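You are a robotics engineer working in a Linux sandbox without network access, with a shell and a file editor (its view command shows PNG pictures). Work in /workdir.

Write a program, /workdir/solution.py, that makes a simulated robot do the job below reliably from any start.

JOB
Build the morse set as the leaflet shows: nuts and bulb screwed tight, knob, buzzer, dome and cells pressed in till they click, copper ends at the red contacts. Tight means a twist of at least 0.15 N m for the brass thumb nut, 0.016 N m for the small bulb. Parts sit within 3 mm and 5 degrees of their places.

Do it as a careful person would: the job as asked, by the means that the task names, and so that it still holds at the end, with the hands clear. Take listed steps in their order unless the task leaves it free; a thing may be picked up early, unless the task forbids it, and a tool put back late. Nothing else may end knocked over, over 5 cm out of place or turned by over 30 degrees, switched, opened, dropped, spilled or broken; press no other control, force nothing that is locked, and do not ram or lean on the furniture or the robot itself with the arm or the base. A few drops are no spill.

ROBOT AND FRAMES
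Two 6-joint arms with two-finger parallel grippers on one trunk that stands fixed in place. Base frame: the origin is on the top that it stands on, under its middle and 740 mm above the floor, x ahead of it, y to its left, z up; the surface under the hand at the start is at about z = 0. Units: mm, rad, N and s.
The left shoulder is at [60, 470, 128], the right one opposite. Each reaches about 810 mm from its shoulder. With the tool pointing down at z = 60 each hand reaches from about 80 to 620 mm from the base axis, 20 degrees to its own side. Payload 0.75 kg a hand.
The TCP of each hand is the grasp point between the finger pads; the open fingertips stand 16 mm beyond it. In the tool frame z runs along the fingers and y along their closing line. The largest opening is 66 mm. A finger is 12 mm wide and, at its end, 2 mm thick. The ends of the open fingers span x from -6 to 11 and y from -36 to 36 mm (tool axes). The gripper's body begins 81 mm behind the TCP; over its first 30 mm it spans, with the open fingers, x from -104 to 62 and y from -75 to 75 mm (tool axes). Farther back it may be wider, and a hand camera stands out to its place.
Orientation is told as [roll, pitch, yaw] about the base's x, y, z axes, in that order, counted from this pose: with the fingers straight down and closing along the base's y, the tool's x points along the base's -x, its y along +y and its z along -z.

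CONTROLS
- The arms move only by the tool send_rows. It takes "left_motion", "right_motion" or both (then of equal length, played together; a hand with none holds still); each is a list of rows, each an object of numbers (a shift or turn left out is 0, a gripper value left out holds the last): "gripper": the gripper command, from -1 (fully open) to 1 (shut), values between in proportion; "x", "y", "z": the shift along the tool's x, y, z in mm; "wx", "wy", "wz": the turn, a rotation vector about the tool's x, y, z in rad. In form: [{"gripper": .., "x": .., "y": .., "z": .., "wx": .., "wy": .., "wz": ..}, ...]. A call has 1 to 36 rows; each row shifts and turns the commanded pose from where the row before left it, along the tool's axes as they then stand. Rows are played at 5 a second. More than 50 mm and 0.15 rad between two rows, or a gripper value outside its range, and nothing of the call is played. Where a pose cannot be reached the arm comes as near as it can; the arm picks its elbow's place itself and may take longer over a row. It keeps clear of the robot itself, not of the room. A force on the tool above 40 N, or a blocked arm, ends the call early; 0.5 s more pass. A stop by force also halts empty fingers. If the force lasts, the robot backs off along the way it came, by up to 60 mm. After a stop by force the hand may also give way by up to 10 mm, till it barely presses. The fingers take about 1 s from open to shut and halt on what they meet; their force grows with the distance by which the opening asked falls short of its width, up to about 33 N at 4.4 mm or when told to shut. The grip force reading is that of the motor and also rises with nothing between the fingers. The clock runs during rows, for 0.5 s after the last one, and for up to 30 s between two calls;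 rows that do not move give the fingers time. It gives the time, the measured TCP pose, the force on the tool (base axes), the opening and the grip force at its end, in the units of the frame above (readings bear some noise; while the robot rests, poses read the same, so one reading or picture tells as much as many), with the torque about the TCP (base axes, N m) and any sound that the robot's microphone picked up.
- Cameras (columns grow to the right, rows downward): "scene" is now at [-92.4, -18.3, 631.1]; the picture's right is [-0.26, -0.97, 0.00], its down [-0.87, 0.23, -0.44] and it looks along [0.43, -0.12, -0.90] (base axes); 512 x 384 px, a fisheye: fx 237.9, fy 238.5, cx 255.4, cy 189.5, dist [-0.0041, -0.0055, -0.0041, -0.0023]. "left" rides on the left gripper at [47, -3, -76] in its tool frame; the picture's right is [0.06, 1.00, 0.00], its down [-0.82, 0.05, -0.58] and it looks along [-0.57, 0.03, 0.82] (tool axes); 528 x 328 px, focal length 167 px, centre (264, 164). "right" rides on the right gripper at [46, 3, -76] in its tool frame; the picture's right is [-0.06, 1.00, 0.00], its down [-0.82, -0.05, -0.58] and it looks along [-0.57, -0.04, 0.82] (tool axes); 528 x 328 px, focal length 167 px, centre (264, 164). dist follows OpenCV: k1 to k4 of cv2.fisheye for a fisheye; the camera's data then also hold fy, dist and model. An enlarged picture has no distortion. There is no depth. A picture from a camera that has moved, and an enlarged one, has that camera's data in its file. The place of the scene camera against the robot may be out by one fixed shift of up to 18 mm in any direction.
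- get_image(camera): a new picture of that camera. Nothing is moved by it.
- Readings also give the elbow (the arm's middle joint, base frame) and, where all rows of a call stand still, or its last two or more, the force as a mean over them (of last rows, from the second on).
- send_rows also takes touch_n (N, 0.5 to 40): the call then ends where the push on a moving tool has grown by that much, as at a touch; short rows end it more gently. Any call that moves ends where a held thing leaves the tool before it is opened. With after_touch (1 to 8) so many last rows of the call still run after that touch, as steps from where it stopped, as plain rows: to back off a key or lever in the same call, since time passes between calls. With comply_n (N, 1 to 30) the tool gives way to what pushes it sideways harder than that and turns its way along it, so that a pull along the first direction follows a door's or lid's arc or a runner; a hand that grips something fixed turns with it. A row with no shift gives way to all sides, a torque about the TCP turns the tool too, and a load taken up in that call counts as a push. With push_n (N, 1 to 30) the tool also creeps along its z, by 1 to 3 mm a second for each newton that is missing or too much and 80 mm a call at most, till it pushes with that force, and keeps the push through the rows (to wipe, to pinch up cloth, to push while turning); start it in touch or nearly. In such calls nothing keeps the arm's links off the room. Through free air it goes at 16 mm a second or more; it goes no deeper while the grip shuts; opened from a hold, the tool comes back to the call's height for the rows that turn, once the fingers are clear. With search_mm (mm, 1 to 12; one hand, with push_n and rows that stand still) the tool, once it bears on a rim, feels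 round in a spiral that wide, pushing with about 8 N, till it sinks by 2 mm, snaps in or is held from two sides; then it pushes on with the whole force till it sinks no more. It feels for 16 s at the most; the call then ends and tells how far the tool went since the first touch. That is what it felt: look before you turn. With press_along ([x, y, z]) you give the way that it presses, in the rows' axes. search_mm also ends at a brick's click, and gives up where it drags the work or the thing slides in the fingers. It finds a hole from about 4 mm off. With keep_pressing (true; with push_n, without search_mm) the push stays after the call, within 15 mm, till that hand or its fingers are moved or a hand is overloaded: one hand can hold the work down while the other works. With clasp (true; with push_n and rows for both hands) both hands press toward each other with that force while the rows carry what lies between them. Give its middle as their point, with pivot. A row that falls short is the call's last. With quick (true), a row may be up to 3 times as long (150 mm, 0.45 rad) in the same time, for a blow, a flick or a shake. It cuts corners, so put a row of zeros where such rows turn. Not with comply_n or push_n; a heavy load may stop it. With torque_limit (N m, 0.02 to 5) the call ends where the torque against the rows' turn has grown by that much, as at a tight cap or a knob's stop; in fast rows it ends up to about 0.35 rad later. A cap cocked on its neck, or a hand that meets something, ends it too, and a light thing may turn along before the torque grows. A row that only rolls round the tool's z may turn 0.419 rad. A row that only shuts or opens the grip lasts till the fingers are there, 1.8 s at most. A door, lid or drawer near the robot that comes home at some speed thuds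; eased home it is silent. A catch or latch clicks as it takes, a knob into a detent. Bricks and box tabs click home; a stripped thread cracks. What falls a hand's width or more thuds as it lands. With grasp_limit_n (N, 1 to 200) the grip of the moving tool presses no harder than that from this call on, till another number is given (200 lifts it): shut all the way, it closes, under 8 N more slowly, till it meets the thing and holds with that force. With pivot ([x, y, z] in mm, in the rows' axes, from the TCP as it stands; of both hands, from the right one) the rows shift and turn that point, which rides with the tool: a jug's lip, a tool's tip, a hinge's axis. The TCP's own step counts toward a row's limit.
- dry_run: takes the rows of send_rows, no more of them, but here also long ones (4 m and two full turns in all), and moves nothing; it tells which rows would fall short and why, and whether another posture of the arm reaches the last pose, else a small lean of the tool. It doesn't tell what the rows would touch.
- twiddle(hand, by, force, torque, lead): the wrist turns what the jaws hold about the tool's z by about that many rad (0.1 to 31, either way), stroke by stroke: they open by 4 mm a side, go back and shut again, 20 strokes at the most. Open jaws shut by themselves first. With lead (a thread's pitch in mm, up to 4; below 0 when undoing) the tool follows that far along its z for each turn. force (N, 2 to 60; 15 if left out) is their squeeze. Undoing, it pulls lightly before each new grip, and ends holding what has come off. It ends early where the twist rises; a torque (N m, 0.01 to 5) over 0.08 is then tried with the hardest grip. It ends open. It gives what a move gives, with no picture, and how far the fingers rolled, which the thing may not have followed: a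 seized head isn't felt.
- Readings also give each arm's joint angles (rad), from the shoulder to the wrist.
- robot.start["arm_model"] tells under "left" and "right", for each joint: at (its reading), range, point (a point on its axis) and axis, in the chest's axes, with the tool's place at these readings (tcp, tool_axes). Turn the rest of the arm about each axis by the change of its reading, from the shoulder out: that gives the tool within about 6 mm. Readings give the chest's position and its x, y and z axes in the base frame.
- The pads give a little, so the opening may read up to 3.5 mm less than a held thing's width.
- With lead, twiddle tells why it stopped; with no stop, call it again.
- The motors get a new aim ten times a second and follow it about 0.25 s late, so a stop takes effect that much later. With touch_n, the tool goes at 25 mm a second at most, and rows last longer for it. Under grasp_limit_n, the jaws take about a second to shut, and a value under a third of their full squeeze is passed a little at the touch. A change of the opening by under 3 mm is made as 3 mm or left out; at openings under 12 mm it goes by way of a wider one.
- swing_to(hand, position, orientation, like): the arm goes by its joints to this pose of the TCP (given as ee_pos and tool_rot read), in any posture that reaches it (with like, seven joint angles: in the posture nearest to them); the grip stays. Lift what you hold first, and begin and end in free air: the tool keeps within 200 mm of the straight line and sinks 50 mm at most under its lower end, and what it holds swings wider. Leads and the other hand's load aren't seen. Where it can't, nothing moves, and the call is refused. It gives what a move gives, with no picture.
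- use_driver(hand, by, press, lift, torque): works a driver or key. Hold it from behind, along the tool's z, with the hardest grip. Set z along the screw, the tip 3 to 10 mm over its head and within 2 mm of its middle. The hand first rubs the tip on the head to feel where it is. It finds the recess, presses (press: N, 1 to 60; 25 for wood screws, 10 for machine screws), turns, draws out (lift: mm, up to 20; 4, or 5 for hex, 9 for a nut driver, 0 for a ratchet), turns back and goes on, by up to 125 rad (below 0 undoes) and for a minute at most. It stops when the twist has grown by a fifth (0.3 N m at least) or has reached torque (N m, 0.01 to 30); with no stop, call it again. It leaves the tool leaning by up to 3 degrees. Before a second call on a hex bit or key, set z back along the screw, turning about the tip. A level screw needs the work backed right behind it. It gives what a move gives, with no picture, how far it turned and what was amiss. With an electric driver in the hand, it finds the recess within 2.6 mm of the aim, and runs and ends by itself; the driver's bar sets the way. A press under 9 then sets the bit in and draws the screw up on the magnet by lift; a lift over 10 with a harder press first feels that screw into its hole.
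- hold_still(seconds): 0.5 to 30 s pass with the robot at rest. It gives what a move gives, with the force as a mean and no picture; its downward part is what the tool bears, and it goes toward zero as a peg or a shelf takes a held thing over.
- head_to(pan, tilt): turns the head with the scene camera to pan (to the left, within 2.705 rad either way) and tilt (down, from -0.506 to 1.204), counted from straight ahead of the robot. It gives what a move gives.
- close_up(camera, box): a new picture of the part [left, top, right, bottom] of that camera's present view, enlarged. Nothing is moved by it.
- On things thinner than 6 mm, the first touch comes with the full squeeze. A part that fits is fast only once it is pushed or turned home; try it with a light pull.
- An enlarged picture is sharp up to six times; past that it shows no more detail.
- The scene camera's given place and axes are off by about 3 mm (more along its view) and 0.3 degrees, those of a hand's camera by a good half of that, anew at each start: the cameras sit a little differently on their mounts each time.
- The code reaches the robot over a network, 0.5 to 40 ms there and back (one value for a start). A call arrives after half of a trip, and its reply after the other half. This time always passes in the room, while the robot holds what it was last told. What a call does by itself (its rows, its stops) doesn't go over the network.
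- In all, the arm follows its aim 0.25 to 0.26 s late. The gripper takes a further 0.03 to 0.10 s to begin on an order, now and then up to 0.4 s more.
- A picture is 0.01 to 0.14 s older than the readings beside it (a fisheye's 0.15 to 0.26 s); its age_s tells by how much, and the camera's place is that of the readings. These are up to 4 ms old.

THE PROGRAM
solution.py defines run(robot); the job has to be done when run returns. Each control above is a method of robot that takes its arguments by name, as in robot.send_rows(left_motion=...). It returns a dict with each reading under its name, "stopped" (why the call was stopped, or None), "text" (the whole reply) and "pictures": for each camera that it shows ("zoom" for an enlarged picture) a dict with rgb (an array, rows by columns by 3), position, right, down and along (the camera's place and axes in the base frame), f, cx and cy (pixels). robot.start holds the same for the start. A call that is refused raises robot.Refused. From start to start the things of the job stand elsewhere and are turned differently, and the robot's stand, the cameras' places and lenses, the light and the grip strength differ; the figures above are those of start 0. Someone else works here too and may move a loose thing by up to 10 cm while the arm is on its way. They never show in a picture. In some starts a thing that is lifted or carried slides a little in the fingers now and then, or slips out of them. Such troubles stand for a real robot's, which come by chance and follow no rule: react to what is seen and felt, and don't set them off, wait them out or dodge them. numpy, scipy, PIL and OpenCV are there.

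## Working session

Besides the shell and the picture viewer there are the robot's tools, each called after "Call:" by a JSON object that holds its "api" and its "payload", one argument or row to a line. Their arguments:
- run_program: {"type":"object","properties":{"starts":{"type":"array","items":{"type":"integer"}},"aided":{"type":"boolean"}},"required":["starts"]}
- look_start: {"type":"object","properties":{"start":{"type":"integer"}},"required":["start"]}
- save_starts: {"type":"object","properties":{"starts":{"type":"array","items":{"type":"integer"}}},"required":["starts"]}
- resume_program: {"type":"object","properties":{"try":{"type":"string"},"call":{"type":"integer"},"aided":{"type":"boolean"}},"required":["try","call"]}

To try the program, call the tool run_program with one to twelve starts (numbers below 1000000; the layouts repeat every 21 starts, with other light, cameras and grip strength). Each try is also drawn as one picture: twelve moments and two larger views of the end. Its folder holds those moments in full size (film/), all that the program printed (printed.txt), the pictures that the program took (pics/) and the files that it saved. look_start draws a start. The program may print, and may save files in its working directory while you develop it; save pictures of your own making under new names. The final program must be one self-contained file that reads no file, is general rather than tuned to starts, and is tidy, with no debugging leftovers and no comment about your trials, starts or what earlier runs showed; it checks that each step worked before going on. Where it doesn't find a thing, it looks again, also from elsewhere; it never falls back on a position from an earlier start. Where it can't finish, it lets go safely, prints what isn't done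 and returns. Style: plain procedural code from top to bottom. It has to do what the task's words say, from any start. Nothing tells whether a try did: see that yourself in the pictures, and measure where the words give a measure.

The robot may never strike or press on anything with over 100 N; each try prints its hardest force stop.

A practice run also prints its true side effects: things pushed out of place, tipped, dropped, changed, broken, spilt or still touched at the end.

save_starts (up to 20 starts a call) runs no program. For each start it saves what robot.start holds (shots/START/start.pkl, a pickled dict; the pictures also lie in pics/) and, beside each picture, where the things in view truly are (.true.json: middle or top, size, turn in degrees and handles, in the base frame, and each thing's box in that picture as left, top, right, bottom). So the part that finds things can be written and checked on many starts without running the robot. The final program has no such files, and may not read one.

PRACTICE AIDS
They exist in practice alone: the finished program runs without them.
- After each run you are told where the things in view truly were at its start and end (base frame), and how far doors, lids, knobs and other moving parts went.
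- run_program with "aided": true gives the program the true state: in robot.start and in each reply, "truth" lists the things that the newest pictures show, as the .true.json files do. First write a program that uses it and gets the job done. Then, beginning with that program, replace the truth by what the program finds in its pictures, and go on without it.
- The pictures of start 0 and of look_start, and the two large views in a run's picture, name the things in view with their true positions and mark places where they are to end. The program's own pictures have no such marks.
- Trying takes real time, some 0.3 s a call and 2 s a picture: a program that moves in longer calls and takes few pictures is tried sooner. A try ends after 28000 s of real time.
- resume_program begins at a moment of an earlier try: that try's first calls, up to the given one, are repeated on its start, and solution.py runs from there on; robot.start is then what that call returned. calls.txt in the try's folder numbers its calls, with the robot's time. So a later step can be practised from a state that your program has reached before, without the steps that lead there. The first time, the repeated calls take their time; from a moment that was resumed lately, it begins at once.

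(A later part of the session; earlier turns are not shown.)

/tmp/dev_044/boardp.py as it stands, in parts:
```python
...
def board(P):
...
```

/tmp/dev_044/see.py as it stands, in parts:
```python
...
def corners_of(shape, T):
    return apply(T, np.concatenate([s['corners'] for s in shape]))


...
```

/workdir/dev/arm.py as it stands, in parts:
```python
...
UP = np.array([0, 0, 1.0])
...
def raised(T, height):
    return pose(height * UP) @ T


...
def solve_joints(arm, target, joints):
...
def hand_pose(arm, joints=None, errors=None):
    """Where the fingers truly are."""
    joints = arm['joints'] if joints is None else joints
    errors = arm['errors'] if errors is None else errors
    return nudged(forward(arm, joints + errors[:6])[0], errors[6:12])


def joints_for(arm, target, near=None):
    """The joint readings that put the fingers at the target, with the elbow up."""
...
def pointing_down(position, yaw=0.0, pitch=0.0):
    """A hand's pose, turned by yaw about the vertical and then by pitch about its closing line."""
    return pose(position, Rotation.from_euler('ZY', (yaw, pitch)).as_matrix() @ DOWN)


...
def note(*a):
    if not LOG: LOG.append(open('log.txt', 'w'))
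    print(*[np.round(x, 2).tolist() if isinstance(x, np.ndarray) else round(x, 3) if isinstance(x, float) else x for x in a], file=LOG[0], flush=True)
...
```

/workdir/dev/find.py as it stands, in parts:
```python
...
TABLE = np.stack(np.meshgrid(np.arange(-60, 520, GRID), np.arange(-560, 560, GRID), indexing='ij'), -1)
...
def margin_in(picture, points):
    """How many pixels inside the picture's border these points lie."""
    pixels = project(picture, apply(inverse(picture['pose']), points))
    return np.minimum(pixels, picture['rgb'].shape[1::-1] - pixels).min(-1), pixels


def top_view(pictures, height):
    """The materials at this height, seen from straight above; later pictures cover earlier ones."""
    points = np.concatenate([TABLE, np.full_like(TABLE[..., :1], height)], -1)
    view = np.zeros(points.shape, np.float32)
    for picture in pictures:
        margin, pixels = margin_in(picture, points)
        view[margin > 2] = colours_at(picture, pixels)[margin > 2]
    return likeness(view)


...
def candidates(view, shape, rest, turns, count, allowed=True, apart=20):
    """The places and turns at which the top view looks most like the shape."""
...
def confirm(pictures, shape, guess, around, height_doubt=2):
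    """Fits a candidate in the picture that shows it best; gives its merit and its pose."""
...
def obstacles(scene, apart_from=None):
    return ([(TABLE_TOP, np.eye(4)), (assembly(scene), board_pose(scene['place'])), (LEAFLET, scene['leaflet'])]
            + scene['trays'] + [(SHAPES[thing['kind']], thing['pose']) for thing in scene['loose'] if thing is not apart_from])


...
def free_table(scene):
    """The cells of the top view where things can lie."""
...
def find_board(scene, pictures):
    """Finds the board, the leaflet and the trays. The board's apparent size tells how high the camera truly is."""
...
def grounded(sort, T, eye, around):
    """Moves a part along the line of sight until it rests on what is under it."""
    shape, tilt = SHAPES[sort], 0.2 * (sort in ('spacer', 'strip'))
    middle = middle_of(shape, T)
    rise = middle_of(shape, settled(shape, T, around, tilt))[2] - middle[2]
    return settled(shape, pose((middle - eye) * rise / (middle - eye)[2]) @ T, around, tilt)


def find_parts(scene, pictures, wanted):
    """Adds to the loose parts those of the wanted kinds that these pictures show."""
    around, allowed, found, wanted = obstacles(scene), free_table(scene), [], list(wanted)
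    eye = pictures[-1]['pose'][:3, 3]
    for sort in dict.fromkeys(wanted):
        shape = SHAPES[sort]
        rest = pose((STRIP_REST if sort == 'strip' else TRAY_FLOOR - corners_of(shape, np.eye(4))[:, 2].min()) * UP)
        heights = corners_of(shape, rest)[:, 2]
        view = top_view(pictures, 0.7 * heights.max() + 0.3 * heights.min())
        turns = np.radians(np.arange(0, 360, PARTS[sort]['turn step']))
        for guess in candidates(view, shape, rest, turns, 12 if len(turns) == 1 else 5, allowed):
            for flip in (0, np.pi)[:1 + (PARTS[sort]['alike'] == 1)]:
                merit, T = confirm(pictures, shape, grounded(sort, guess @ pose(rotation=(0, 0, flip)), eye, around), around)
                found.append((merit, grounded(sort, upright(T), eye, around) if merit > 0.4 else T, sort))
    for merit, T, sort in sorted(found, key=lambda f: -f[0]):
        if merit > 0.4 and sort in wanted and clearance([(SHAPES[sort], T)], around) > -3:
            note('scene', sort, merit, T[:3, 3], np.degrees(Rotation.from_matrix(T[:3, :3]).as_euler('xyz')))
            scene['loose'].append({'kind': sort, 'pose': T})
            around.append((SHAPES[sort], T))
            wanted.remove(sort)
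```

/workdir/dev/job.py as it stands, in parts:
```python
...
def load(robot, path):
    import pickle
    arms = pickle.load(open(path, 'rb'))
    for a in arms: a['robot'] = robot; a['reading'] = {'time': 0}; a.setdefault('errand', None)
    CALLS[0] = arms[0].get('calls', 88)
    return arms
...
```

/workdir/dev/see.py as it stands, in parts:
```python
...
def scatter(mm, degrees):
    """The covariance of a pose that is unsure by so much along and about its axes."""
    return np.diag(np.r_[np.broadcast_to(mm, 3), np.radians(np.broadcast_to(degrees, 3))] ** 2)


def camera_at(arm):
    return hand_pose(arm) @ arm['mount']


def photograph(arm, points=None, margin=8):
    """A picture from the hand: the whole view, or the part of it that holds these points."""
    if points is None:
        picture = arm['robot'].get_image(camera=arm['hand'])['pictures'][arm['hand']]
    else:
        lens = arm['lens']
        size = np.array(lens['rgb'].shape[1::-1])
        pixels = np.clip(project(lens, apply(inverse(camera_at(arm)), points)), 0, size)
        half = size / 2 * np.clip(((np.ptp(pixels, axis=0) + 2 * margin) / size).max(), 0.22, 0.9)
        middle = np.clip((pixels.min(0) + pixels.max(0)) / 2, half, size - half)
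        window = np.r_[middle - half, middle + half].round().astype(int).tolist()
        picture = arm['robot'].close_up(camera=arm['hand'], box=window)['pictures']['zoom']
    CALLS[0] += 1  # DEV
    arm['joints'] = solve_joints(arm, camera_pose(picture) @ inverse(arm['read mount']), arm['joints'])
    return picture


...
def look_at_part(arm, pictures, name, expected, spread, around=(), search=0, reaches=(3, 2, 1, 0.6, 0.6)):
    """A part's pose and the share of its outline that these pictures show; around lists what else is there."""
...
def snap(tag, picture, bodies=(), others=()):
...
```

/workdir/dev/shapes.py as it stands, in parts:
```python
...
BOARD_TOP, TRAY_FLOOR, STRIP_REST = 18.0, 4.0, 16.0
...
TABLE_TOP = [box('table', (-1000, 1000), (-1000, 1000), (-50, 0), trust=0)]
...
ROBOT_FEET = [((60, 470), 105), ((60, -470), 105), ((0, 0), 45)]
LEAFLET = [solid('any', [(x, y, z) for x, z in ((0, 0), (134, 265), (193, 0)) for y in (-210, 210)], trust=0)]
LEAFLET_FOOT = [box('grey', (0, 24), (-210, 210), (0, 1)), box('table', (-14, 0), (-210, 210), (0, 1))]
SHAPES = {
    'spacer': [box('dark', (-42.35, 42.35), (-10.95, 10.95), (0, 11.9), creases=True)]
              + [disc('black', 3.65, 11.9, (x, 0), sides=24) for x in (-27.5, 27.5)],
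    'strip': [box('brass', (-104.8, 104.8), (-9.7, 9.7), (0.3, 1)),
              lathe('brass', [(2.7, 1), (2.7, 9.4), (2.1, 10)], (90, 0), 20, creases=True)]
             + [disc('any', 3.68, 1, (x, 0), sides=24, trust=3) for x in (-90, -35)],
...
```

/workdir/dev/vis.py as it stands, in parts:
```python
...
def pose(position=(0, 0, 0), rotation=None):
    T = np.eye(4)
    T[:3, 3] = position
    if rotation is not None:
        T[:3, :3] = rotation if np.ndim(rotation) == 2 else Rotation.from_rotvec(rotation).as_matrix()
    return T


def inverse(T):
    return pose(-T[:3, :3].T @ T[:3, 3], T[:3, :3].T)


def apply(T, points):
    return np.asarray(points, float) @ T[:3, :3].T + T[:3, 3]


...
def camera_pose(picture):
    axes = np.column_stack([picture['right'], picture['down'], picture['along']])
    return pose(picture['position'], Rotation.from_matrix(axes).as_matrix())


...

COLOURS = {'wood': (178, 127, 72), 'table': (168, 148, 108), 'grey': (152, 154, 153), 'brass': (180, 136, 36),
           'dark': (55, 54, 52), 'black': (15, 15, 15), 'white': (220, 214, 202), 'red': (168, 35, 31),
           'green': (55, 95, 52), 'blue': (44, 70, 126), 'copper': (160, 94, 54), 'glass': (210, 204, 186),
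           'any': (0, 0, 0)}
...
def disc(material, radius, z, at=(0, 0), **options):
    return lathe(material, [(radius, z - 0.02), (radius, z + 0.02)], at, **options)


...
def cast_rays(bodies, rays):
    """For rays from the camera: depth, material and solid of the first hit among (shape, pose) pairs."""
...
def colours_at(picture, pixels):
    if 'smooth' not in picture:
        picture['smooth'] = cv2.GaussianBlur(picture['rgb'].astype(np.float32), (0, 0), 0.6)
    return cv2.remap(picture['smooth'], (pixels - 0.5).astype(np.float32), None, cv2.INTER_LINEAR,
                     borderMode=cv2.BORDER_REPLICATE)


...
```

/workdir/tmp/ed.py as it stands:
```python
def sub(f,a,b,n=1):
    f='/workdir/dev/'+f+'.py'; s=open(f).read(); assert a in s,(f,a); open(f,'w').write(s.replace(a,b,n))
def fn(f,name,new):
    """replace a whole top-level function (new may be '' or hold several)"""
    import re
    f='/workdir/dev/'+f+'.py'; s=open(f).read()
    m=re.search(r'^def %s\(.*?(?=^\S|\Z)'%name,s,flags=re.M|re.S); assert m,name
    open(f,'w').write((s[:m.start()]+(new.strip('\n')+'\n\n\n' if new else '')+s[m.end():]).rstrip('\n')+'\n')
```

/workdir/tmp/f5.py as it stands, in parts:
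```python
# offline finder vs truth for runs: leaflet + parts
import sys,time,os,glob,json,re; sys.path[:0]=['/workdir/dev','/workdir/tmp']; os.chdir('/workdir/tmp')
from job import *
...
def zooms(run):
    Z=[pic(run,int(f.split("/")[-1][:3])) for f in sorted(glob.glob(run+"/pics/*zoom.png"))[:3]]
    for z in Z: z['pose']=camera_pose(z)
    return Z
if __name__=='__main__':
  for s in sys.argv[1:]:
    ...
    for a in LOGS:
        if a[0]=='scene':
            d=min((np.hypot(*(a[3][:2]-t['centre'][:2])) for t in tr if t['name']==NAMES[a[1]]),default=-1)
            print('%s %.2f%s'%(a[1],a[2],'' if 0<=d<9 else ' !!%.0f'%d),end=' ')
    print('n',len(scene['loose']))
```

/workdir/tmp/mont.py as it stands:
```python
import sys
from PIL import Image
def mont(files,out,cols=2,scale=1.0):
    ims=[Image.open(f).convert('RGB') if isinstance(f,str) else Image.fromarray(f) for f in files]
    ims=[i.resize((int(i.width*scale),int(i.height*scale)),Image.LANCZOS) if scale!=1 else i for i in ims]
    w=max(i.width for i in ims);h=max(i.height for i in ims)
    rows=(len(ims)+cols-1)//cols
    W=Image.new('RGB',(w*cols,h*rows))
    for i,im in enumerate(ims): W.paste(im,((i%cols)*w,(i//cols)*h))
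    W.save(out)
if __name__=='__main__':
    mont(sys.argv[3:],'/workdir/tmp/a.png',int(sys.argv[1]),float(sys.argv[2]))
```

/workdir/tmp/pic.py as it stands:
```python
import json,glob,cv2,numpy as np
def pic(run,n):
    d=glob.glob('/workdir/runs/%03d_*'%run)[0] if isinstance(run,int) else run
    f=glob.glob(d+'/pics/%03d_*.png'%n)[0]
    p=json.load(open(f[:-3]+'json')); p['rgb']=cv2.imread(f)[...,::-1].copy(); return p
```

```bash
cd /workdir && cat > tmp/f6.py <<'E'
from f5 import *
run='/workdir/runs/'+sys.argv[1]; sort=sys.argv[2]
Z=zooms(run)
scene={'place':np.array([170.0,0,-np.pi/2]),'leaflet':pose((400,0,0)),'loose':[],'fitted':{},'trays':[]}
find_board(scene,Z)
around, allowed = obstacles(scene), free_table(scene); eye = Z[-1]['pose'][:3, 3]
shape = SHAPES[sort]
rest = pose((TRAY_FLOOR - corners_of(shape, np.eye(4))[:, 2].min()) * UP)
heights = corners_of(shape, rest)[:, 2]
view = top_view(Z, 0.7 * heights.max() + 0.3 * heights.min())
for guess in candidates(view, shape, rest, [0], 20, allowed):
    g=grounded(sort, guess, eye, around)
    m,T=confirm(Z, shape, g, around)
    print(guess[:2,3], g[:3,3].round(1), round(m,2), T[:3,3].round(1))
m,T=confirm(Z, shape, pose((100,-293,4)), around); print(m,T[:3,3])
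from see import snap
p=Z[1]; snap('x',p,[(shape,inverse(p['pose'])@T)])
mat=shape[0]['material']
cv2.imwrite('a.png',cv2.resize((view[::-1,::-1,mat]*255).astype(np.uint8),None,fx=2,fy=2))
for r in sorted(glob.glob('/workdir/runs/04[45]*')):
    Z=zooms(r); scene={'place':np.array([170.0,0,-np.pi/2]),'leaflet':pose((400,0,0)),'loose':[],'fitted':{},'trays':[]}
    print(r[-8:], np.median(Z[0]['rgb'].reshape(-1,3),0), np.percentile(Z[2]['rgb'].reshape(-1,3),97,axis=0))
E
cd tmp && python f6.py 045_start19 bulb
```

```text
[468. 160.] [471.8 161.1  -0. ] 0.64 [ 4.638e+02  1.597e+02 -3.000e-01]
[202.  14.] [193.3  13.6  21.2] 0.16 [195.6  17.9  21.3]
[ 322. -188.] [ 324.8 -189.3   -0. ] 0.14 [ 3.227e+02 -1.847e+02 -1.000e-01]
[ 324. -156.] [ 326.8 -157.    -0. ] 0.18 [ 3.326e+02 -1.621e+02  2.000e-01]
[198.  72.] [189.4  69.9  21.2] 0.24 [191.7  73.4  21.3]
[334. -58.] [336.9 -58.4  -0. ] 0.16 [336.2 -52.4  -0. ]
[ 320. -216.] [ 322.8 -217.4   -0. ] 0.27 [ 330.5 -226.1    0.4]
[ 320. -236.] [ 322.8 -237.6   -0. ] 0.36 [ 3.324e+02 -2.412e+02  3.000e-01]
[ 320. -256.] [ 322.8 -257.7   -0. ] 0.34 [ 3.253e+02 -2.593e+02  1.000e-01]
[332. -78.] [334.9 -78.5  -0. ] 0.27 [ 3.422e+02 -8.100e+01  2.000e-01]
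[344. 140.] [346.9 140.9  -0. ] 0.34 [3.496e+02 1.417e+02 1.000e-01]
[ 30. 160.] [ 28.1 157.7  10.8] 0.18 [ 30.3 158.5  10.8]
[ 328. -128.] [ 330.8 -128.9   -0. ] 0.35 [ 3.409e+02 -1.276e+02  3.000e-01]
[  98. -292.] [  98. -292.    4.] 0.81 [  98.5 -292.9    3.9]
[ 188. -102.] [179.6 -99.   18. ] 0.14 [181.4 -99.1  18. ]
[440. 156.] [443.6 157.   -0. ] 0.57 [444.3 156.6  -0. ]
[338.  36.] [340.9  36.2  -0. ] 0.41 [3.509e+02 3.340e+01 3.000e-01]
[272. 192.] [272. 192.   4.] 0.16 [277.2 188.8   4.1]
[166. 198.] [166. 198.   4.] 0.11 [168.  197.4   4. ]
[338. -38.] [340.9 -38.3  -0. ] 0.15 [ 3.461e+02 -4.120e+01  2.000e-01]
0.8079487193375827 [  98.47966359 -292.98804831    3.87381171]
_start10 [153. 138. 106.] [193. 188. 176.]
_start11 [159. 139. 105.] [204. 198. 183.]
_start12 [165. 142. 105.] [208. 199. 180.]
4_start2 [147. 129.  97.] [189. 186. 173.]
4_start3 [167. 144. 106.] [205. 194. 177.]
4_start5 [148. 133. 100.] [181. 178. 167.]
4_start6 [152. 129.  98.] [191. 178. 165.]
4_start7 [157. 137. 102.] [195. 187. 173.]
4_start8 [151. 140. 105.] [187. 191. 176.]
4_start9 [172. 150. 111.] [212. 203. 186.]
_start13 [159. 140. 105.] [200. 194. 179.]
_start14 [169. 150. 113.] [213. 208. 192.]
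_start15 [160. 139. 106.] [202. 194. 180.]
_start16 [165. 138. 102.] [202. 188. 172.]
_start17 [165. 143. 108.] [208. 198. 185.]
_start18 [166. 143. 107.] [213. 206. 189.]
_start19 [186. 158. 115.] [234. 220. 195.]
_start21 [167. 147. 114.] [210. 207. 196.]
_start29 [157. 136.  99.] [196. 186. 168.]
_start30 [162. 143. 108.] [200. 195. 183.]
```

View /workdir/tmp/a.png

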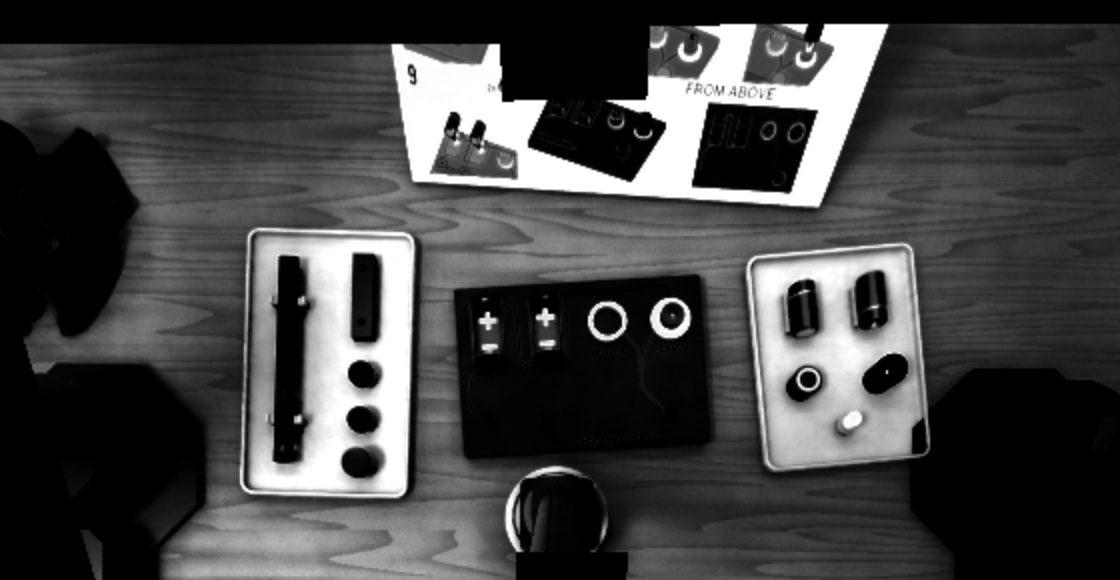

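```bash
cd /workdir && cat > tmp/e1.py <<'E'
import sys; sys.path.insert(0,'/workdir/tmp')
from ed import *
sub('shapes',"for y in (-210, 210)], trust=0)]","for y in (-300, 300)], trust=0)]")
fn('find','free_table','''
def free_table(scene, eye):
    """The cells of the top view where things can lie, and which the leaflet does not hide from this eye."""
    cells = np.concatenate([TABLE, 0 * TABLE[..., :1]], -1).reshape(-1, 3)
    leaflet = pose(-eye) @ scene['leaflet'] @ pose((-16, 0, 0))
    allowed = np.isinf(cast_rays([(LEAFLET, leaflet)], cells - eye)[0]).reshape(TABLE.shape[:2])
    for middle, radius in ROBOT_FEET:
        allowed &= np.linalg.norm(TABLE - middle, axis=-1) > radius
    return allowed
''')
sub('find',"""    for picture in pictures:
        picture['pose'] = raised(picture['pose'], -board[2, 3])
""","""    spots = apply(board, [(x, y, BOARD_TOP) for x in range(-60, 41, 10) for y in (-30, -20, -10)])
    light = np.median(colours_at(pictures[-1], margin_in(pictures[-1], spots)[1][None])[0], 0) / COLOURS['wood']
    note('light', light)
    for picture in pictures:
        picture['pose'], picture['smooth'] = raised(picture['pose'], -board[2, 3]), picture['smooth'] / light.astype(np.float32)
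""")
sub('find',"free_table(scene)\n    for tray","free_table(scene, pictures[-1]['pose'][:3, 3])\n    for tray")
sub('find',"""    around, allowed, found, wanted = obstacles(scene), free_table(scene), [], list(wanted)
    eye = pictures[-1]['pose'][:3, 3]
""","""    eye = pictures[-1]['pose'][:3, 3]
    around, allowed, found, wanted = obstacles(scene), free_table(scene, eye), [], list(wanted)
""")
E
python tmp/e1.py; sed -i "s/        if a\[0\]=='scene':/        if a[0]=='light': print(a[1].round(2),end=' ')\n        if a[0]=='scene':/; s/'' if 0<=d<9 else/'' if d<14 else/" tmp/f5.py; (python tmp/f5.py '044_*' > tmp/o1.txt &  python tmp/f5.py '045_*' > tmp/o2.txt; wait); cat tmp/o1.txt tmp/o2.txt
```

```text
044_start10 t 6.3 12.1 leaflet err [6. 2.] 0.0 | [0.96 1.02 1.12] spacer 0.96 buzzer 0.91 knob 0.86 dome 0.81 bulb 0.76 strip 0.76 cell 0.75 cell 0.65 nut 0.60 nut 0.60 n 10
044_start11 t 5.3 11.7 leaflet err None None | [1.01 1.05 1.13] spacer 0.96 buzzer 0.87 knob 0.80 dome 0.79 bulb 0.77 cell 0.77 strip 0.76 cell 0.66 nut 0.55 nut 0.55 n 10
044_start12 t 5.6 12.4 leaflet err [ -2. -40.] -1.0 | [1.03 1.06 1.13] spacer 0.96 knob 0.93 buzzer 0.88 dome 0.80 bulb 0.80 cell 0.74 strip 0.73 cell 0.67 nut 0.65 nut 0.59 n 10
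/044_start2 t 6.7 12.0 leaflet err [ 2. -2.] 0.0 | [0.93 0.97 1.05] spacer 0.96 buzzer 0.89 knob 0.88 dome 0.81 bulb 0.79 strip 0.76 cell 0.74 cell 0.70 nut 0.66 nut 0.66 n 10
/044_start3 t 6.1 10.9 leaflet err [  5. -44.] 0.0 | [1.04 1.08 1.15] spacer 0.94 buzzer 0.90 knob 0.88 dome 0.81 bulb 0.76 cell 0.74 strip 0.72 cell 0.69 nut 0.63 nut 0.60 n 10
/044_start5 t 6.5 13.6 leaflet err [-2.  1.] -1.0 | [0.91 0.96 1.04] spacer 0.96 buzzer 0.87 knob 0.83 dome 0.80 strip 0.77 bulb 0.77 cell 0.76 cell 0.65 nut 0.59 nut 0.53 n 10
/044_start6 t 6.5 11.5 leaflet err [  2. -19.] 0.0 | [0.95 0.96 1.05] spacer 0.97 buzzer 0.86 knob 0.83 cell 0.76 bulb 0.71 strip 0.70 cell 0.66 dome 0.65 nut 0.57 nut 0.54 n 10
/044_start7 t 6.7 12.2 leaflet err [11. 43.] 0.0 | [0.97 1.   1.09] spacer 0.96 buzzer 0.91 knob 0.86 dome 0.80 bulb 0.76 strip 0.74 cell 0.67 nut 0.63 cell 0.61 nut 0.59 n 10
/044_start8 t 6.2 12.2 leaflet err [ -3. -50.] -1.0 | [0.92 1.01 1.09] spacer 0.92 buzzer 0.84 knob 0.84 bulb 0.80 dome 0.79 cell 0.75 strip 0.74 cell 0.65 nut 0.58 nut 0.55 n 10
/044_start9 t 6.4 9.0 leaflet err [  4. -56.] -1.0 | [1.04 1.07 1.13] spacer 0.96 buzzer 0.90 knob 0.83 dome 0.80 bulb 0.76 strip 0.71 cell 0.66 nut 0.60 nut 0.60 cell 0.59 n 10
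045_start13 t 6.6 11.4 leaflet err None None | [0.98 1.02 1.09] spacer 0.96 knob 0.93 buzzer 0.89 dome 0.81 bulb 0.75 cell 0.74 strip 0.73 cell 0.71 nut 0.65 nut 0.58 n 10
045_start14 t 5.5 11.9 leaflet err [ -4. -58.] -1.0 | [1.04 1.11 1.21] spacer 0.96 buzzer 0.90 knob 0.86 dome 0.81 bulb 0.75 cell 0.75 strip 0.73 cell 0.65 nut 0.60 nut 0.59 n 10
045_start15 t 6.3 11.4 leaflet err [ -1. -39.] -1.0 | [0.99 1.02 1.12] spacer 0.94 buzzer 0.90 knob 0.87 dome 0.80 bulb 0.78 cell 0.73 strip 0.70 cell 0.67 nut 0.62 nut 0.59 n 10
045_start16 t 5.8 11.9 leaflet err [  7. -38.] 0.0 | [1.02 1.01 1.11] spacer 0.97 knob 0.88 buzzer 0.86 dome 0.79 bulb 0.77 cell 0.74 strip 0.73 nut 0.64 cell 0.64 nut 0.58 n 10
045_start17 t 5.7 10.7 leaflet err None None | [1.02 1.05 1.13] spacer 0.96 buzzer 0.91 knob 0.90 dome 0.82 bulb 0.77 strip 0.73 cell 0.71 nut 0.63 cell 0.62 nut 0.61 n 10
045_start18 t 6.5 12.0 leaflet err [1. 1.] 1.0 | [1.04 1.08 1.17] spacer 0.95 buzzer 0.90 knob 0.86 dome 0.80 bulb 0.76 cell 0.75 strip 0.74 cell 0.67 nut 0.63 nut 0.63 n 10
045_start19 t 7.0 11.8 leaflet err [ -4. -54.] -1.0 | [1.15 1.17 1.22] spacer 0.95 knob 0.87 buzzer 0.86 dome 0.78 bulb 0.75 cell 0.70 strip 0.69 cell 0.57 nut 0.57 nut 0.50 n 10
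045_start21 t 5.7 9.4 leaflet err [ 11. -56.] -1.0 | [1.05 1.1  1.21] spacer 0.97 buzzer 0.91 knob 0.90 dome 0.79 bulb 0.78 strip 0.73 cell 0.71 nut 0.65 nut 0.64 cell 0.64 n 10
045_start29 t 5.3 10.4 leaflet err [ -1. -54.] -1.0 | [0.95 0.97 1.03] spacer 0.97 buzzer 0.89 knob 0.88 dome 0.79 bulb 0.78 cell 0.70 strip 0.70 cell 0.66 nut 0.60 nut 0.58 n 10
045_start30 t 5.8 10.9 leaflet err [  6. -66.] -1.0 | [0.98 1.03 1.11] spacer 0.97 knob 0.94 buzzer 0.92 dome 0.82 bulb 0.78 strip 0.72 cell 0.68 nut 0.62 nut 0.62 cell 0.60 n 10
```

```bash
cd /workdir && sed -i "s/'wood': (178, 127, 72)/'wood': (178, 130, 77)/" dev/shapes.py && grep -c "TROUBLE knob" runs/045_*/log.txt; cat tmp/tr.sh; sed -n '/STEP knob/,/STEP buzzer/p' runs/045_start19/log.txt | grep -v "snap\|errors\|^board" | cut -c1-170 | head -90
```

```text
runs/045_start13/log.txt:1
runs/045_start14/log.txt:4
runs/045_start15/log.txt:0
runs/045_start16/log.txt:0
runs/045_start17/log.txt:1
runs/045_start18/log.txt:2
runs/045_start19/log.txt:1
runs/045_start21/log.txt:0
runs/045_start29/log.txt:0
runs/045_start30/log.txt:0
#!/bin/bash
# tr.sh RUN 'trouble pattern' N : compact log before a trouble
f=$(ls -d /workdir/runs/$1*|head -1)/log.txt
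grep -v "  errors\|swing_to" $f | sed 's/ sd \[.*//; s/send_rows //; s/, /,/g' | awk '/^      snap/{printf " @%s", $2; next} {printf "\n%s", $0}' | grep -B${3:-8} -m${4:-1} "TROUBLE $2" | cut -c1-170; echo
STEP knob call 332 time 524.1 11.6
   #333 l swing_to 0  t 525.1 [101.79, 15.43, 77.55] w 40.2 F [0.3, -4.2, -0.4]
   #335 l send_rows 13  t 528.3 [153.53, -28.2, 78.47] w 65.9 F [1.1, -2.0, -0.2]
strip 0.876 [-0.22, -0.59, -0.3, 0.0, 0.11, -0.49] sd [0.34, 0.04, 0.27, 0.1, 0.16, 0.05]
KNOB SEAT [84.77, -56.35, 31.0]
PLAN knob left relay 6 [0.0, -30.0]
   #340 l swing_to 0  t 530.9 [153.5, -28.0, 78.64] w 65.9 F [0.3, -3.2, 0.5]
   #342 l send_rows 17  t 534.9 [60.79, 202.78, 87.46] w 65.9 F [1.3, -5.9, -1.5]
knob 1.0 [1.27, -3.79, -0.53, -0.01, -0.0, 1.51] sd [0.17, 0.11, 0.35, 0.3, 0.3, 4.07]
   #344 l send_rows 13  t 538.2 [61.83, 200.05, 53.87] w 46.1 F [0.1, 1.0, -3.5]
knob 0.881 [-0.36, -0.1, -0.41, -0.03, 0.01, -0.08] sd [0.13, 0.09, 0.23, 0.29, 0.3, 1.99]
   #346 l send_rows 15  t 541.8 [61.5, 199.91, 32.58] w 46.1 F [-0.6, -2.5, -2.9]
  error [-0.06, 0.23, 0.08]
  error [-0.06, 0.23, 0.08]
   #347 l send_rows 2  t 542.8 [61.5, 199.81, 32.68] w 46.1 F [0.7, -0.9, -1.8]
   #348 l send_rows 3 {'grasp_limit_n': 200} t 544.3 [61.4, 199.71, 32.78] w 28.5 F [0.4, -1.4, -0.4]
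   #349 l send_rows 21  t 549.1 [61.66, 200.14, 90.66] w 28.5 F [0.3, 5.9, -2.7]
   #350 l swing_to 0  t 549.8 [61.66, 200.14, 90.66] w 28.5 F [0.6, -1.6, 1.0]
   #352 l send_rows 26  t 555.6 [143.11, -35.37, 62.21] w 28.5 F [-0.2, 3.6, -1.7]
   #353 l send_rows 11  t 558.4 [142.56, -35.22, 48.12] w 28.5 F [1.0, 0.4, -0.8]
   #354 l send_rows 2  t 559.3 [142.56, -35.22, 48.22] w 28.5 F [0.0, 1.8, -2.4]
   #355 l send_rows 3  t 560.7 [142.96, -35.22, 48.41] w 46.6 F [0.3, -0.8, -0.8]
   #356 l send_rows 16  t 564.4 [143.28, -35.51, 73.11] w 46.6 F [-0.9, 6.3, -2.7]
   #357 l swing_to 0  t 565.5 [143.28, -35.61, 73.21] w 46.6 F [0.1, -1.0, -1.2]
   #359 l send_rows 32  t 572.5 [289.57, 479.33, 228.93] w 46.6 F [-2.2, 0.3, -5.0]
PLAN knob right direct 18 [0.0, -60.0]
   #363 r send_rows 23  t 577.9 [152.5, -60.2, 98.0] w 65.9 F [0.6, 4.3, 0.8]
mount [0.13, -1.98, -1.6, 0.0, 0.0, -0.0] [np.float64(1.0), np.float64(1.0), np.float64(1.0), np.float64(1.0), np.float64(1.0)]
   #368 r send_rows 20  t 583.2 [163.6, -50.14, 86.94] w 65.9 F [0.3, 1.3, -1.9]
   #371 r send_rows 28  t 589.5 [183.04, -62.22, 87.9] w 65.9 F [-0.7, -1.4, -1.4]
   #374 r send_rows 35  t 597.3 [173.16, -2.43, 78.73] w 65.9 F [0.0, -2.4, -1.4]
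   #376 r swing_to 0  t 598.2 [171.68, -2.75, 78.92] w 65.9 F [1.3, 3.7, -0.3]
   #378 r send_rows 27  t 604.2 [143.8, -34.23, 101.52] w 65.9 F [0.5, 8.9, 0.4]
knob 0.776 [-0.71, -0.23, -0.36, 0.01, -0.0, 1.11] sd [0.18, 0.11, 0.35, 0.3, 0.3, 3.78]
   #380 r send_rows 13  t 607.4 [143.68, -34.02, 68.38] w 46.1 F [0.3, 1.7, -0.2]
knob 0.785 [0.3, 0.22, -0.7, -0.01, 0.01, 0.24] sd [0.15, 0.1, 0.26, 0.29, 0.3, 2.0]
   #382 r send_rows 15  t 611.0 [142.16, -34.05, 48.71] w 46.1 F [-2.0, -7.2, -0.8]
  error [-0.27, 0.07, 2.21]
   #383 r send_rows 5  t 612.6 [142.94, -34.27, 46.03] w 46.1 F [0.6, 2.8, 0.4]
  error [0.51, -0.15, -0.47]
  error [0.51, -0.15, -0.47]
   #384 r send_rows 2  t 613.5 [143.23, -33.97, 46.12] w 46.1 F [1.1, 4.8, 0.0]
   #385 r send_rows 3 {'grasp_limit_n': 200} t 615.1 [143.44, -33.68, 46.19] w 28.3 F [1.6, 5.6, -0.5]
   #386 r send_rows 20  t 619.6 [142.42, -34.05, 89.4] w 28.3 F [0.2, 1.0, -2.2]
   #387 r swing_to 0  t 620.4 [142.42, -34.05, 89.5] w 28.3 F [0.4, 2.3, -0.6]
   #389 r send_rows 32  t 627.4 [97.29, -111.77, 80.26] w 28.3 F [-0.8, -2.6, -2.1]
knob 0.882 [0.05, -0.05, -0.05, -0.0, -0.06, -0.0] sd [0.15, 0.1, 0.19, 0.3, 0.39, 0.3]
knob 0.91 [1.53, -0.18, -0.84, 0.01, -5.0, 0.0] sd [0.51, 0.11, 0.27, 0.39, 1.89, 0.4]
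  held [3.77, -0.05, 28.16] [0.07, -0.03, -0.0]
  off seat [1.28, -0.61, 21.69, 0.37, -0.11, -0.04]
   #392 r send_rows 8  t 629.8 [97.89, -109.39, 72.37] w 28.3 F [-0.3, -1.8, -3.2]
knob 0.86 [0.04, -0.0, -0.05, -0.01, -0.06, 0.0] sd [0.16, 0.11, 0.2, 0.3, 0.39, 0.3]
  held [3.73, -0.05, 28.22] [0.08, -0.09, -0.0]
  off seat [0.51, 0.22, 13.46, -0.06, -0.13, 0.11]
   #395 r send_rows 12  t 633.0 [97.87, -108.24, 67.51] w 28.3 F [-0.7, -0.3, 8.7]
  error [0.17, 0.5, 5.61]
   #396 r send_rows 8  t 635.1 [97.7, -109.12, 80.05] w 28.3 F [-1.1, -2.1, -3.3]
knob 0.874 [-0.01, -0.0, -0.0, -0.0, -0.09, -0.0] sd [0.15, 0.1, 0.19, 0.3, 0.39, 0.3]
knob 0.919 [1.39, -0.14, -0.71, -0.03, -4.66, -0.01] sd [0.54, 0.11, 0.29, 0.39, 1.96, 0.4]
  held [2.35, -0.19, 28.93] [0.1, -4.75, 0.0]
  off seat [1.82, -0.05, 20.56, -0.05, -4.54, 0.13]
   #399 r send_rows 20  t 639.9 [98.56, -108.82, 75.15] w 28.3 F [0.9, 4.4, 0.1]
knob 0.913 [0.04, 0.05, -0.05, -0.01, -0.06, -0.01] sd [0.13, 0.09, 0.17, 0.29, 0.39, 0.3]
  held [2.3, -0.14, 28.98] [0.11, -4.81, 0.01]
  off seat [-0.0, 0.66, 15.73, 0.14, -0.03, -0.1]
   #402 r send_rows 14  t 643.5 [98.52, -108.2, 67.87] w 28.3 F [-0.5, -3.0, 9.9]
  error [0.36, 0.5, 5.36]
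   #403 r send_rows 9  t 645.9 [98.97, -109.6, 81.35] w 28.3 F [-0.2, 0.0, -3.2]
knob 0.892 [0.12, -0.01, 0.12, -0.01, -0.08, -0.01] sd [0.13, 0.09, 0.18, 0.29, 0.39, 0.3]
knob 0.895 [0.88, 0.0, -0.08, -0.04, -2.89, -0.01] sd [0.55, 0.11, 0.26, 0.39, 2.1, 0.4]
  held [2.19, -0.15, 28.85] [0.12, -4.9, 0.02]
  off seat [1.12, 0.38, 21.88, -0.03, -0.01, 0.01]
   #406 r send_rows 8  t 648.3 [99.03, -109.72, 74.89] w 28.3 F [-1.8, -5.5, -3.1]
knob 0.898 [0.02, 0.01, 0.02, -0.01, -0.08, -0.01] sd [0.13, 0.1, 0.18, 0.29, 0.39, 0.3]
  held [2.16, -0.14, 28.83] [0.13, -4.97, 0.02]
  off seat [1.64, 0.22, 15.53, 0.05, -0.06, 0.09]
   #409 r send_rows 14  t 651.9 [97.93, -108.41, 67.37] w 28.3 F [0.3, 0.6, 8.7]
  error [-0.15, -0.22, 5.01]
   #410 r send_rows 9  t 654.2 [98.65, -109.32, 79.35] w 28.3 F [-0.6, -0.2, -2.3]
knob 0.85 [0.05, -0.01, 0.13, -0.01, -0.09, -0.0] sd [0.13, 0.1, 0.18, 0.29, 0.39, 0.3]
knob 0.85 [0.74, -0.0, 0.03, -0.04, -2.81, -0.01] sd [0.63, 0.11, 0.27, 0.39, 2.44, 0.4]
  held [2.13, -0.16, 28.7] [0.15, -5.06, 0.03]
  off seat [1.16, 0.1, 20.31, -0.15, 0.01, -0.07]
   #413 r send_rows 7  t 656.5 [98.49, -108.07, 74.66] w 28.3 F [1.4, 3.4, -1.1]
knob 0.864 [-0.01, 0.01, 0.05, -0.02, -0.07, -0.01] sd [0.13, 0.1, 0.18, 0.29, 0.39, 0.3]
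  held [2.14, -0.15, 28.65] [0.17, -5.13, 0.03]
  off seat [0.14, 0.41, 15.55, 0.12, -0.13, -0.13]
   #416 r send_rows 13  t 659.9 [98.34, -108.33, 66.93] w 28.3 F [0.8, -2.6, 7.7]
  error [0.33, -0.42, 4.72]
   #417 r send_rows 9  t 662.3 [98.59, -107.83, 80.59] w 28.3 F [-0.4, -4.5, -2.7]
```

```bash
cd /workdir && sed -n '/STEP knob/,/STEP buzzer/p' runs/045_start19/log.txt | grep "snap" | grep knob | head -12 | awk '{printf $2" "}'; echo; grep -n "" runs/045_start19/calls.txt | sed -n '378,400p' | cut -c1-150; ls runs/045_start19/pics | grep png | awk -F_ '$1>375 && $1<420' | tr '\n' ' '
```

```text
103 104 110 111 113 114 116 118 119 121 123 124 
378:378 604.2 s send_rows
379:379 604.2 s close_up
380:380 607.4 s send_rows
381:381 607.4 s close_up
382:382 611.0 s send_rows
383:383 612.6 s send_rows
384:384 613.5 s send_rows
385:385 615.1 s send_rows
386:386 619.6 s send_rows
387:387 620.4 s swing_to
388:388 620.5 s dry_run
389:389 627.4 s send_rows
390:390 627.5 s get_image
391:391 627.5 s close_up
392:392 629.8 s send_rows
393:393 629.9 s get_image
394:394 629.9 s close_up
395:395 633.0 s send_rows
396:396 635.1 s send_rows
397:397 635.2 s get_image
398:398 635.2 s close_up
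399:399 639.9 s send_rows
400:400 640.0 s get_image
377_left.png 378_zoom.png 385_zoom.png 387_zoom.png 407_right.png 408_zoom.png 409_right.png 412_right.png 415_right.png 419_right.png 
```

```bash
cd /workdir && cat >> tmp/pic.py <<'E'
def by_call(run):
    """{call number: picture number} for the get_image / close_up calls of a run"""
    calls=[int(l.split()[0]) for l in open(run+'/calls.txt') if l.split() and l.split()[0].isdigit() and l.split()[3] in ('get_image','close_up')]
    nums=sorted(int(f.split('/')[-1].split('_')[0]) for f in glob.glob(run+'/pics/*.png')); nums=[n for n in nums if n]
    assert len(calls)==len(nums),(len(calls),len(nums))
    return dict(zip(calls,nums))
def path(run,call): return glob.glob(run+'/pics/%03d_*.png'%by_call(run)[call])[0]
E
cd tmp && python - <<'E'
from pic import *
import os
r='/workdir/runs/045_start19'
fs=[path(r,c) for c in (343,345,379,381,391,394)]
os.system('cd /workdir; python tmp/mont.py 2 1.3 '+' '.join(fs))
E
```

```text
(no output)
```

View /workdir/tmp/a.png

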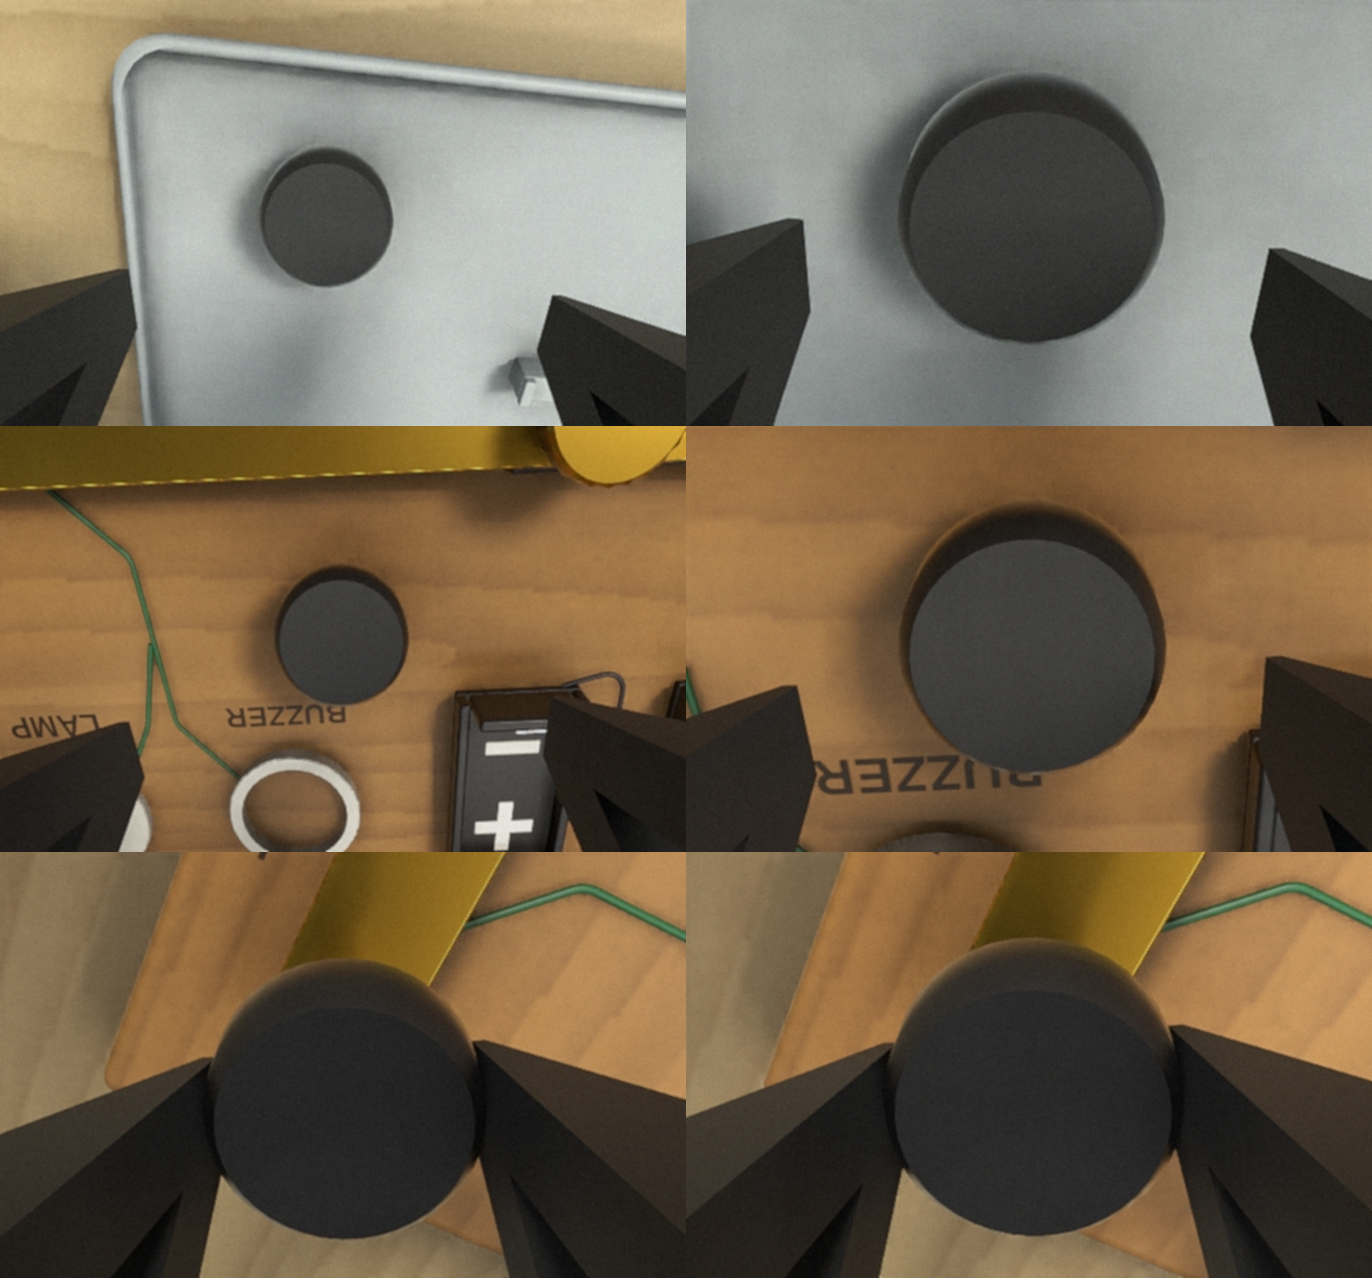

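```bash
cd /workdir && cat > tmp/k1.py <<'E'
import sys,glob,pickle,re,os; sys.path[:0]=['/workdir/dev','/workdir/tmp']; os.chdir('/workdir/tmp')
from job import *
from pic import pic,by_call
import see; see.note=lambda *a:None; see.snap=lambda *a:None
SHAPES['top']=[disc('any',13.4,21.2)]
def at(arm,run,call,where,width):
    p=pic(run,by_call(run)[call])
    arm['joints']=solve_joints(arm,camera_pose(p)@inverse(arm['read mount']),joints_for(arm,pointing_down(where)))
    arm['width']=width; arm['held']=None
    return p
if __name__=='__main__':
 for run in sorted(glob.glob('/workdir/runs/04[45]_*')):
    log=open(run+'/log.txt').read()
    if 'STEP buzzer' not in log: continue
    arms=pickle.load(open(run+'/buzzer.pkl','rb'))
    t=log[log.index('STEP knob'):log.index('STEP buzzer')]
    print(run[-7:],end=' ')
    for m in list(re.finditer(r'#(\d+) (.) send_rows \d+  t \S+ \[([^\]]*)\] w (4\d\.\d)[^\n]*\nknob',t))[:2]:
        arm=arms['lr'.index(m.group(2))]; where=eval(m.group(3))
        try: p=at(arm,run,int(m.group(1))+1,where,float(m.group(4)))
        except Exception as e: print('x',end=' '); continue
        ground=18 if where[2]>62 else 4
        H=hand_pose(arm); guess=pose((H@[3,0,0,1])[:3]*[1,1,0]+[0,0,ground])
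        T,sh=look_at_part(arm,[p],'knob',guess,scatter((3,3,.1),.1),[(TABLE_TOP,pose((0,0,ground-1)))],4)
        T2,sh2=look_at_part(arm,[p],'top',T,scatter((2,2,5),.1),[],0,(.6,.5,.4,.3,.3))
        c=camera_at(arm)[:3,3]; a=apply(T2,(0,0,21.2)); s=(ground+21.2-c[2])/(a[2]-c[2]); b=c+(a-c)*s
        print('|',arm['hand'][0],ground,'%.2f %.2f r %.2f'%(sh,sh2,13.4*s),'dxy',((b-T[:3,3]*[1,1,0]-[0,0,ground+21.2])@H[:3,:3])[:2].round(2),end=' ')
    print()
E
python tmp/k1.py
```

```text
start10 | l 4 0.88 0.00 r 13.40 dxy [ 0.01 -0.  ] | r 18 0.87 0.00 r 13.40 dxy [0. 0.] 
start11 | l 4 0.74 0.00 r 13.40 dxy [ 0.01 -0.  ] | r 18 0.84 0.00 r 13.40 dxy [0.01 0.  ] 
start12 | l 4 0.89 0.00 r 13.40 dxy [ 0.01 -0.  ] 
_start2 | l 4 0.86 0.00 r 13.40 dxy [ 0.01 -0.  ] 
_start3 | l 4 0.65 0.00 r 13.40 dxy [ 0.01 -0.  ] 
_start5 | l 4 0.84 0.00 r 13.40 dxy [0.01 0.  ] | r 18 0.85 0.00 r 13.40 dxy [0. 0.] 
_start6 | l 4 0.87 0.00 r 13.40 dxy [ 0.01 -0.  ] 
_start7 | l 4 0.66 0.00 r 13.40 dxy [-0.  0.] 
_start9 | l 4 0.80 0.00 r 13.40 dxy [ 0.01 -0.  ] | l 4 0.57 0.00 r 13.40 dxy [ 0.01 -0.  ] 
start13 | l 4 0.92 0.00 r 13.40 dxy [0. 0.] | r 18 0.77 0.00 r 13.40 dxy [ 0. -0.] 
start14 | l 4 0.89 0.00 r 13.40 dxy [ 0.01 -0.  ] | r 18 0.78 0.00 r 13.40 dxy [0. 0.] 
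start15 | l 4 0.84 0.00 r 13.40 dxy [ 0.01 -0.  ] | r 18 0.84 0.00 r 13.40 dxy [-0.  0.] 
start16 | l 4 0.90 0.00 r 13.40 dxy [-0.  0.] | r 18 0.87 0.00 r 13.40 dxy [0. 0.] 
start17 | l 4 0.85 0.00 r 13.40 dxy [ 0.01 -0.  ] | r 18 0.93 0.00 r 13.40 dxy [-0.  0.] 
start18 | l 4 0.86 0.00 r 13.40 dxy [0.01 0.  ] 
start19 | l 4 0.90 0.00 r 13.40 dxy [0.01 0.  ] | r 18 0.87 0.00 r 13.40 dxy [0.01 0.  ] 
start21 | l 4 0.88 0.00 r 13.40 dxy [0.01 0.  ] | r 18 0.84 0.00 r 13.40 dxy [ 0. -0.] 
start29 | l 4 0.67 0.00 r 13.40 dxy [ 0.01 -0.  ] | r 18 0.88 0.00 r 13.40 dxy [ 0. -0.] 
start30 | l 4 0.83 0.00 r 13.40 dxy [ 0.01 -0.  ] | r 18 0.92 0.00 r 13.40 dxy [0.01 0.  ] 
```

```bash
cd /workdir && sed -i "s/disc('any',13.4,21.2)/disc('dark',13.4,21.2)/" tmp/k1.py && python tmp/k1.py
```

```text
start10 | l 4 0.88 0.85 r 13.62 dxy [-0.21 -0.13] | r 18 0.87 0.99 r 13.61 dxy [-0.07 -0.11] 
start11 | l 4 0.74 0.85 r 13.56 dxy [-0.38 -0.07] | r 18 0.84 0.99 r 13.56 dxy [-0.05 -0.06] 
start12 | l 4 0.89 0.82 r 13.63 dxy [-0.21 -0.1 ] 
_start2 | l 4 0.86 0.75 r 13.63 dxy [-0.16 -0.08] 
_start3 | l 4 0.65 0.80 r 13.54 dxy [-0.33  0.01] 
_start5 | l 4 0.84 0.82 r 13.58 dxy [-0.04 -0.08] | r 18 0.85 0.96 r 13.60 dxy [-0.18 -0.13] 
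_start6 | l 4 0.87 0.88 r 13.55 dxy [-0.11 -0.05] 
_start7 | l 4 0.66 0.66 r 13.58 dxy [-0.43  0.06] 
_start9 | l 4 0.80 0.83 r 13.51 dxy [-0.12 -0.02] | l 4 0.57 0.90 r 13.47 dxy [-0.22  0.03] 
start13 | l 4 0.92 0.83 r 13.65 dxy [-0.14 -0.09] | r 18 0.77 0.94 r 13.57 dxy [-0.3 -0.1] 
start14 | l 4 0.89 0.82 r 13.64 dxy [-0.11 -0.13] | r 18 0.78 0.98 r 13.54 dxy [ 0.05 -0.07] 
start15 | l 4 0.84 0.80 r 13.56 dxy [-0.16 -0.04] | r 18 0.84 0.98 r 13.63 dxy [-0.17 -0.16] 
start16 | l 4 0.90 0.79 r 13.77 dxy [-0.2 -0.1] | r 18 0.87 0.96 r 13.56 dxy [-0.09 -0.09] 
start17 | l 4 0.85 0.76 r 13.59 dxy [-0.04 -0.08] | r 18 0.93 0.94 r 13.63 dxy [-0.19 -0.14] 
start18 | l 4 0.86 0.80 r 13.63 dxy [-0.07 -0.11] 
start19 | l 4 0.90 0.80 r 13.63 dxy [-0.13 -0.11] | r 18 0.87 0.97 r 13.62 dxy [-0.15 -0.15] 
start21 | l 4 0.88 0.82 r 13.61 dxy [-0.12 -0.08] | r 18 0.84 0.95 r 13.56 dxy [-0.17 -0.08] 
start29 | l 4 0.67 0.78 r 13.59 dxy [-0.43 -0.  ] | r 18 0.88 0.98 r 13.57 dxy [-0.21 -0.14] 
start30 | l 4 0.83 0.83 r 13.61 dxy [-0.27 -0.09] | r 18 0.92 0.96 r 13.59 dxy [-0.08 -0.13] 
```

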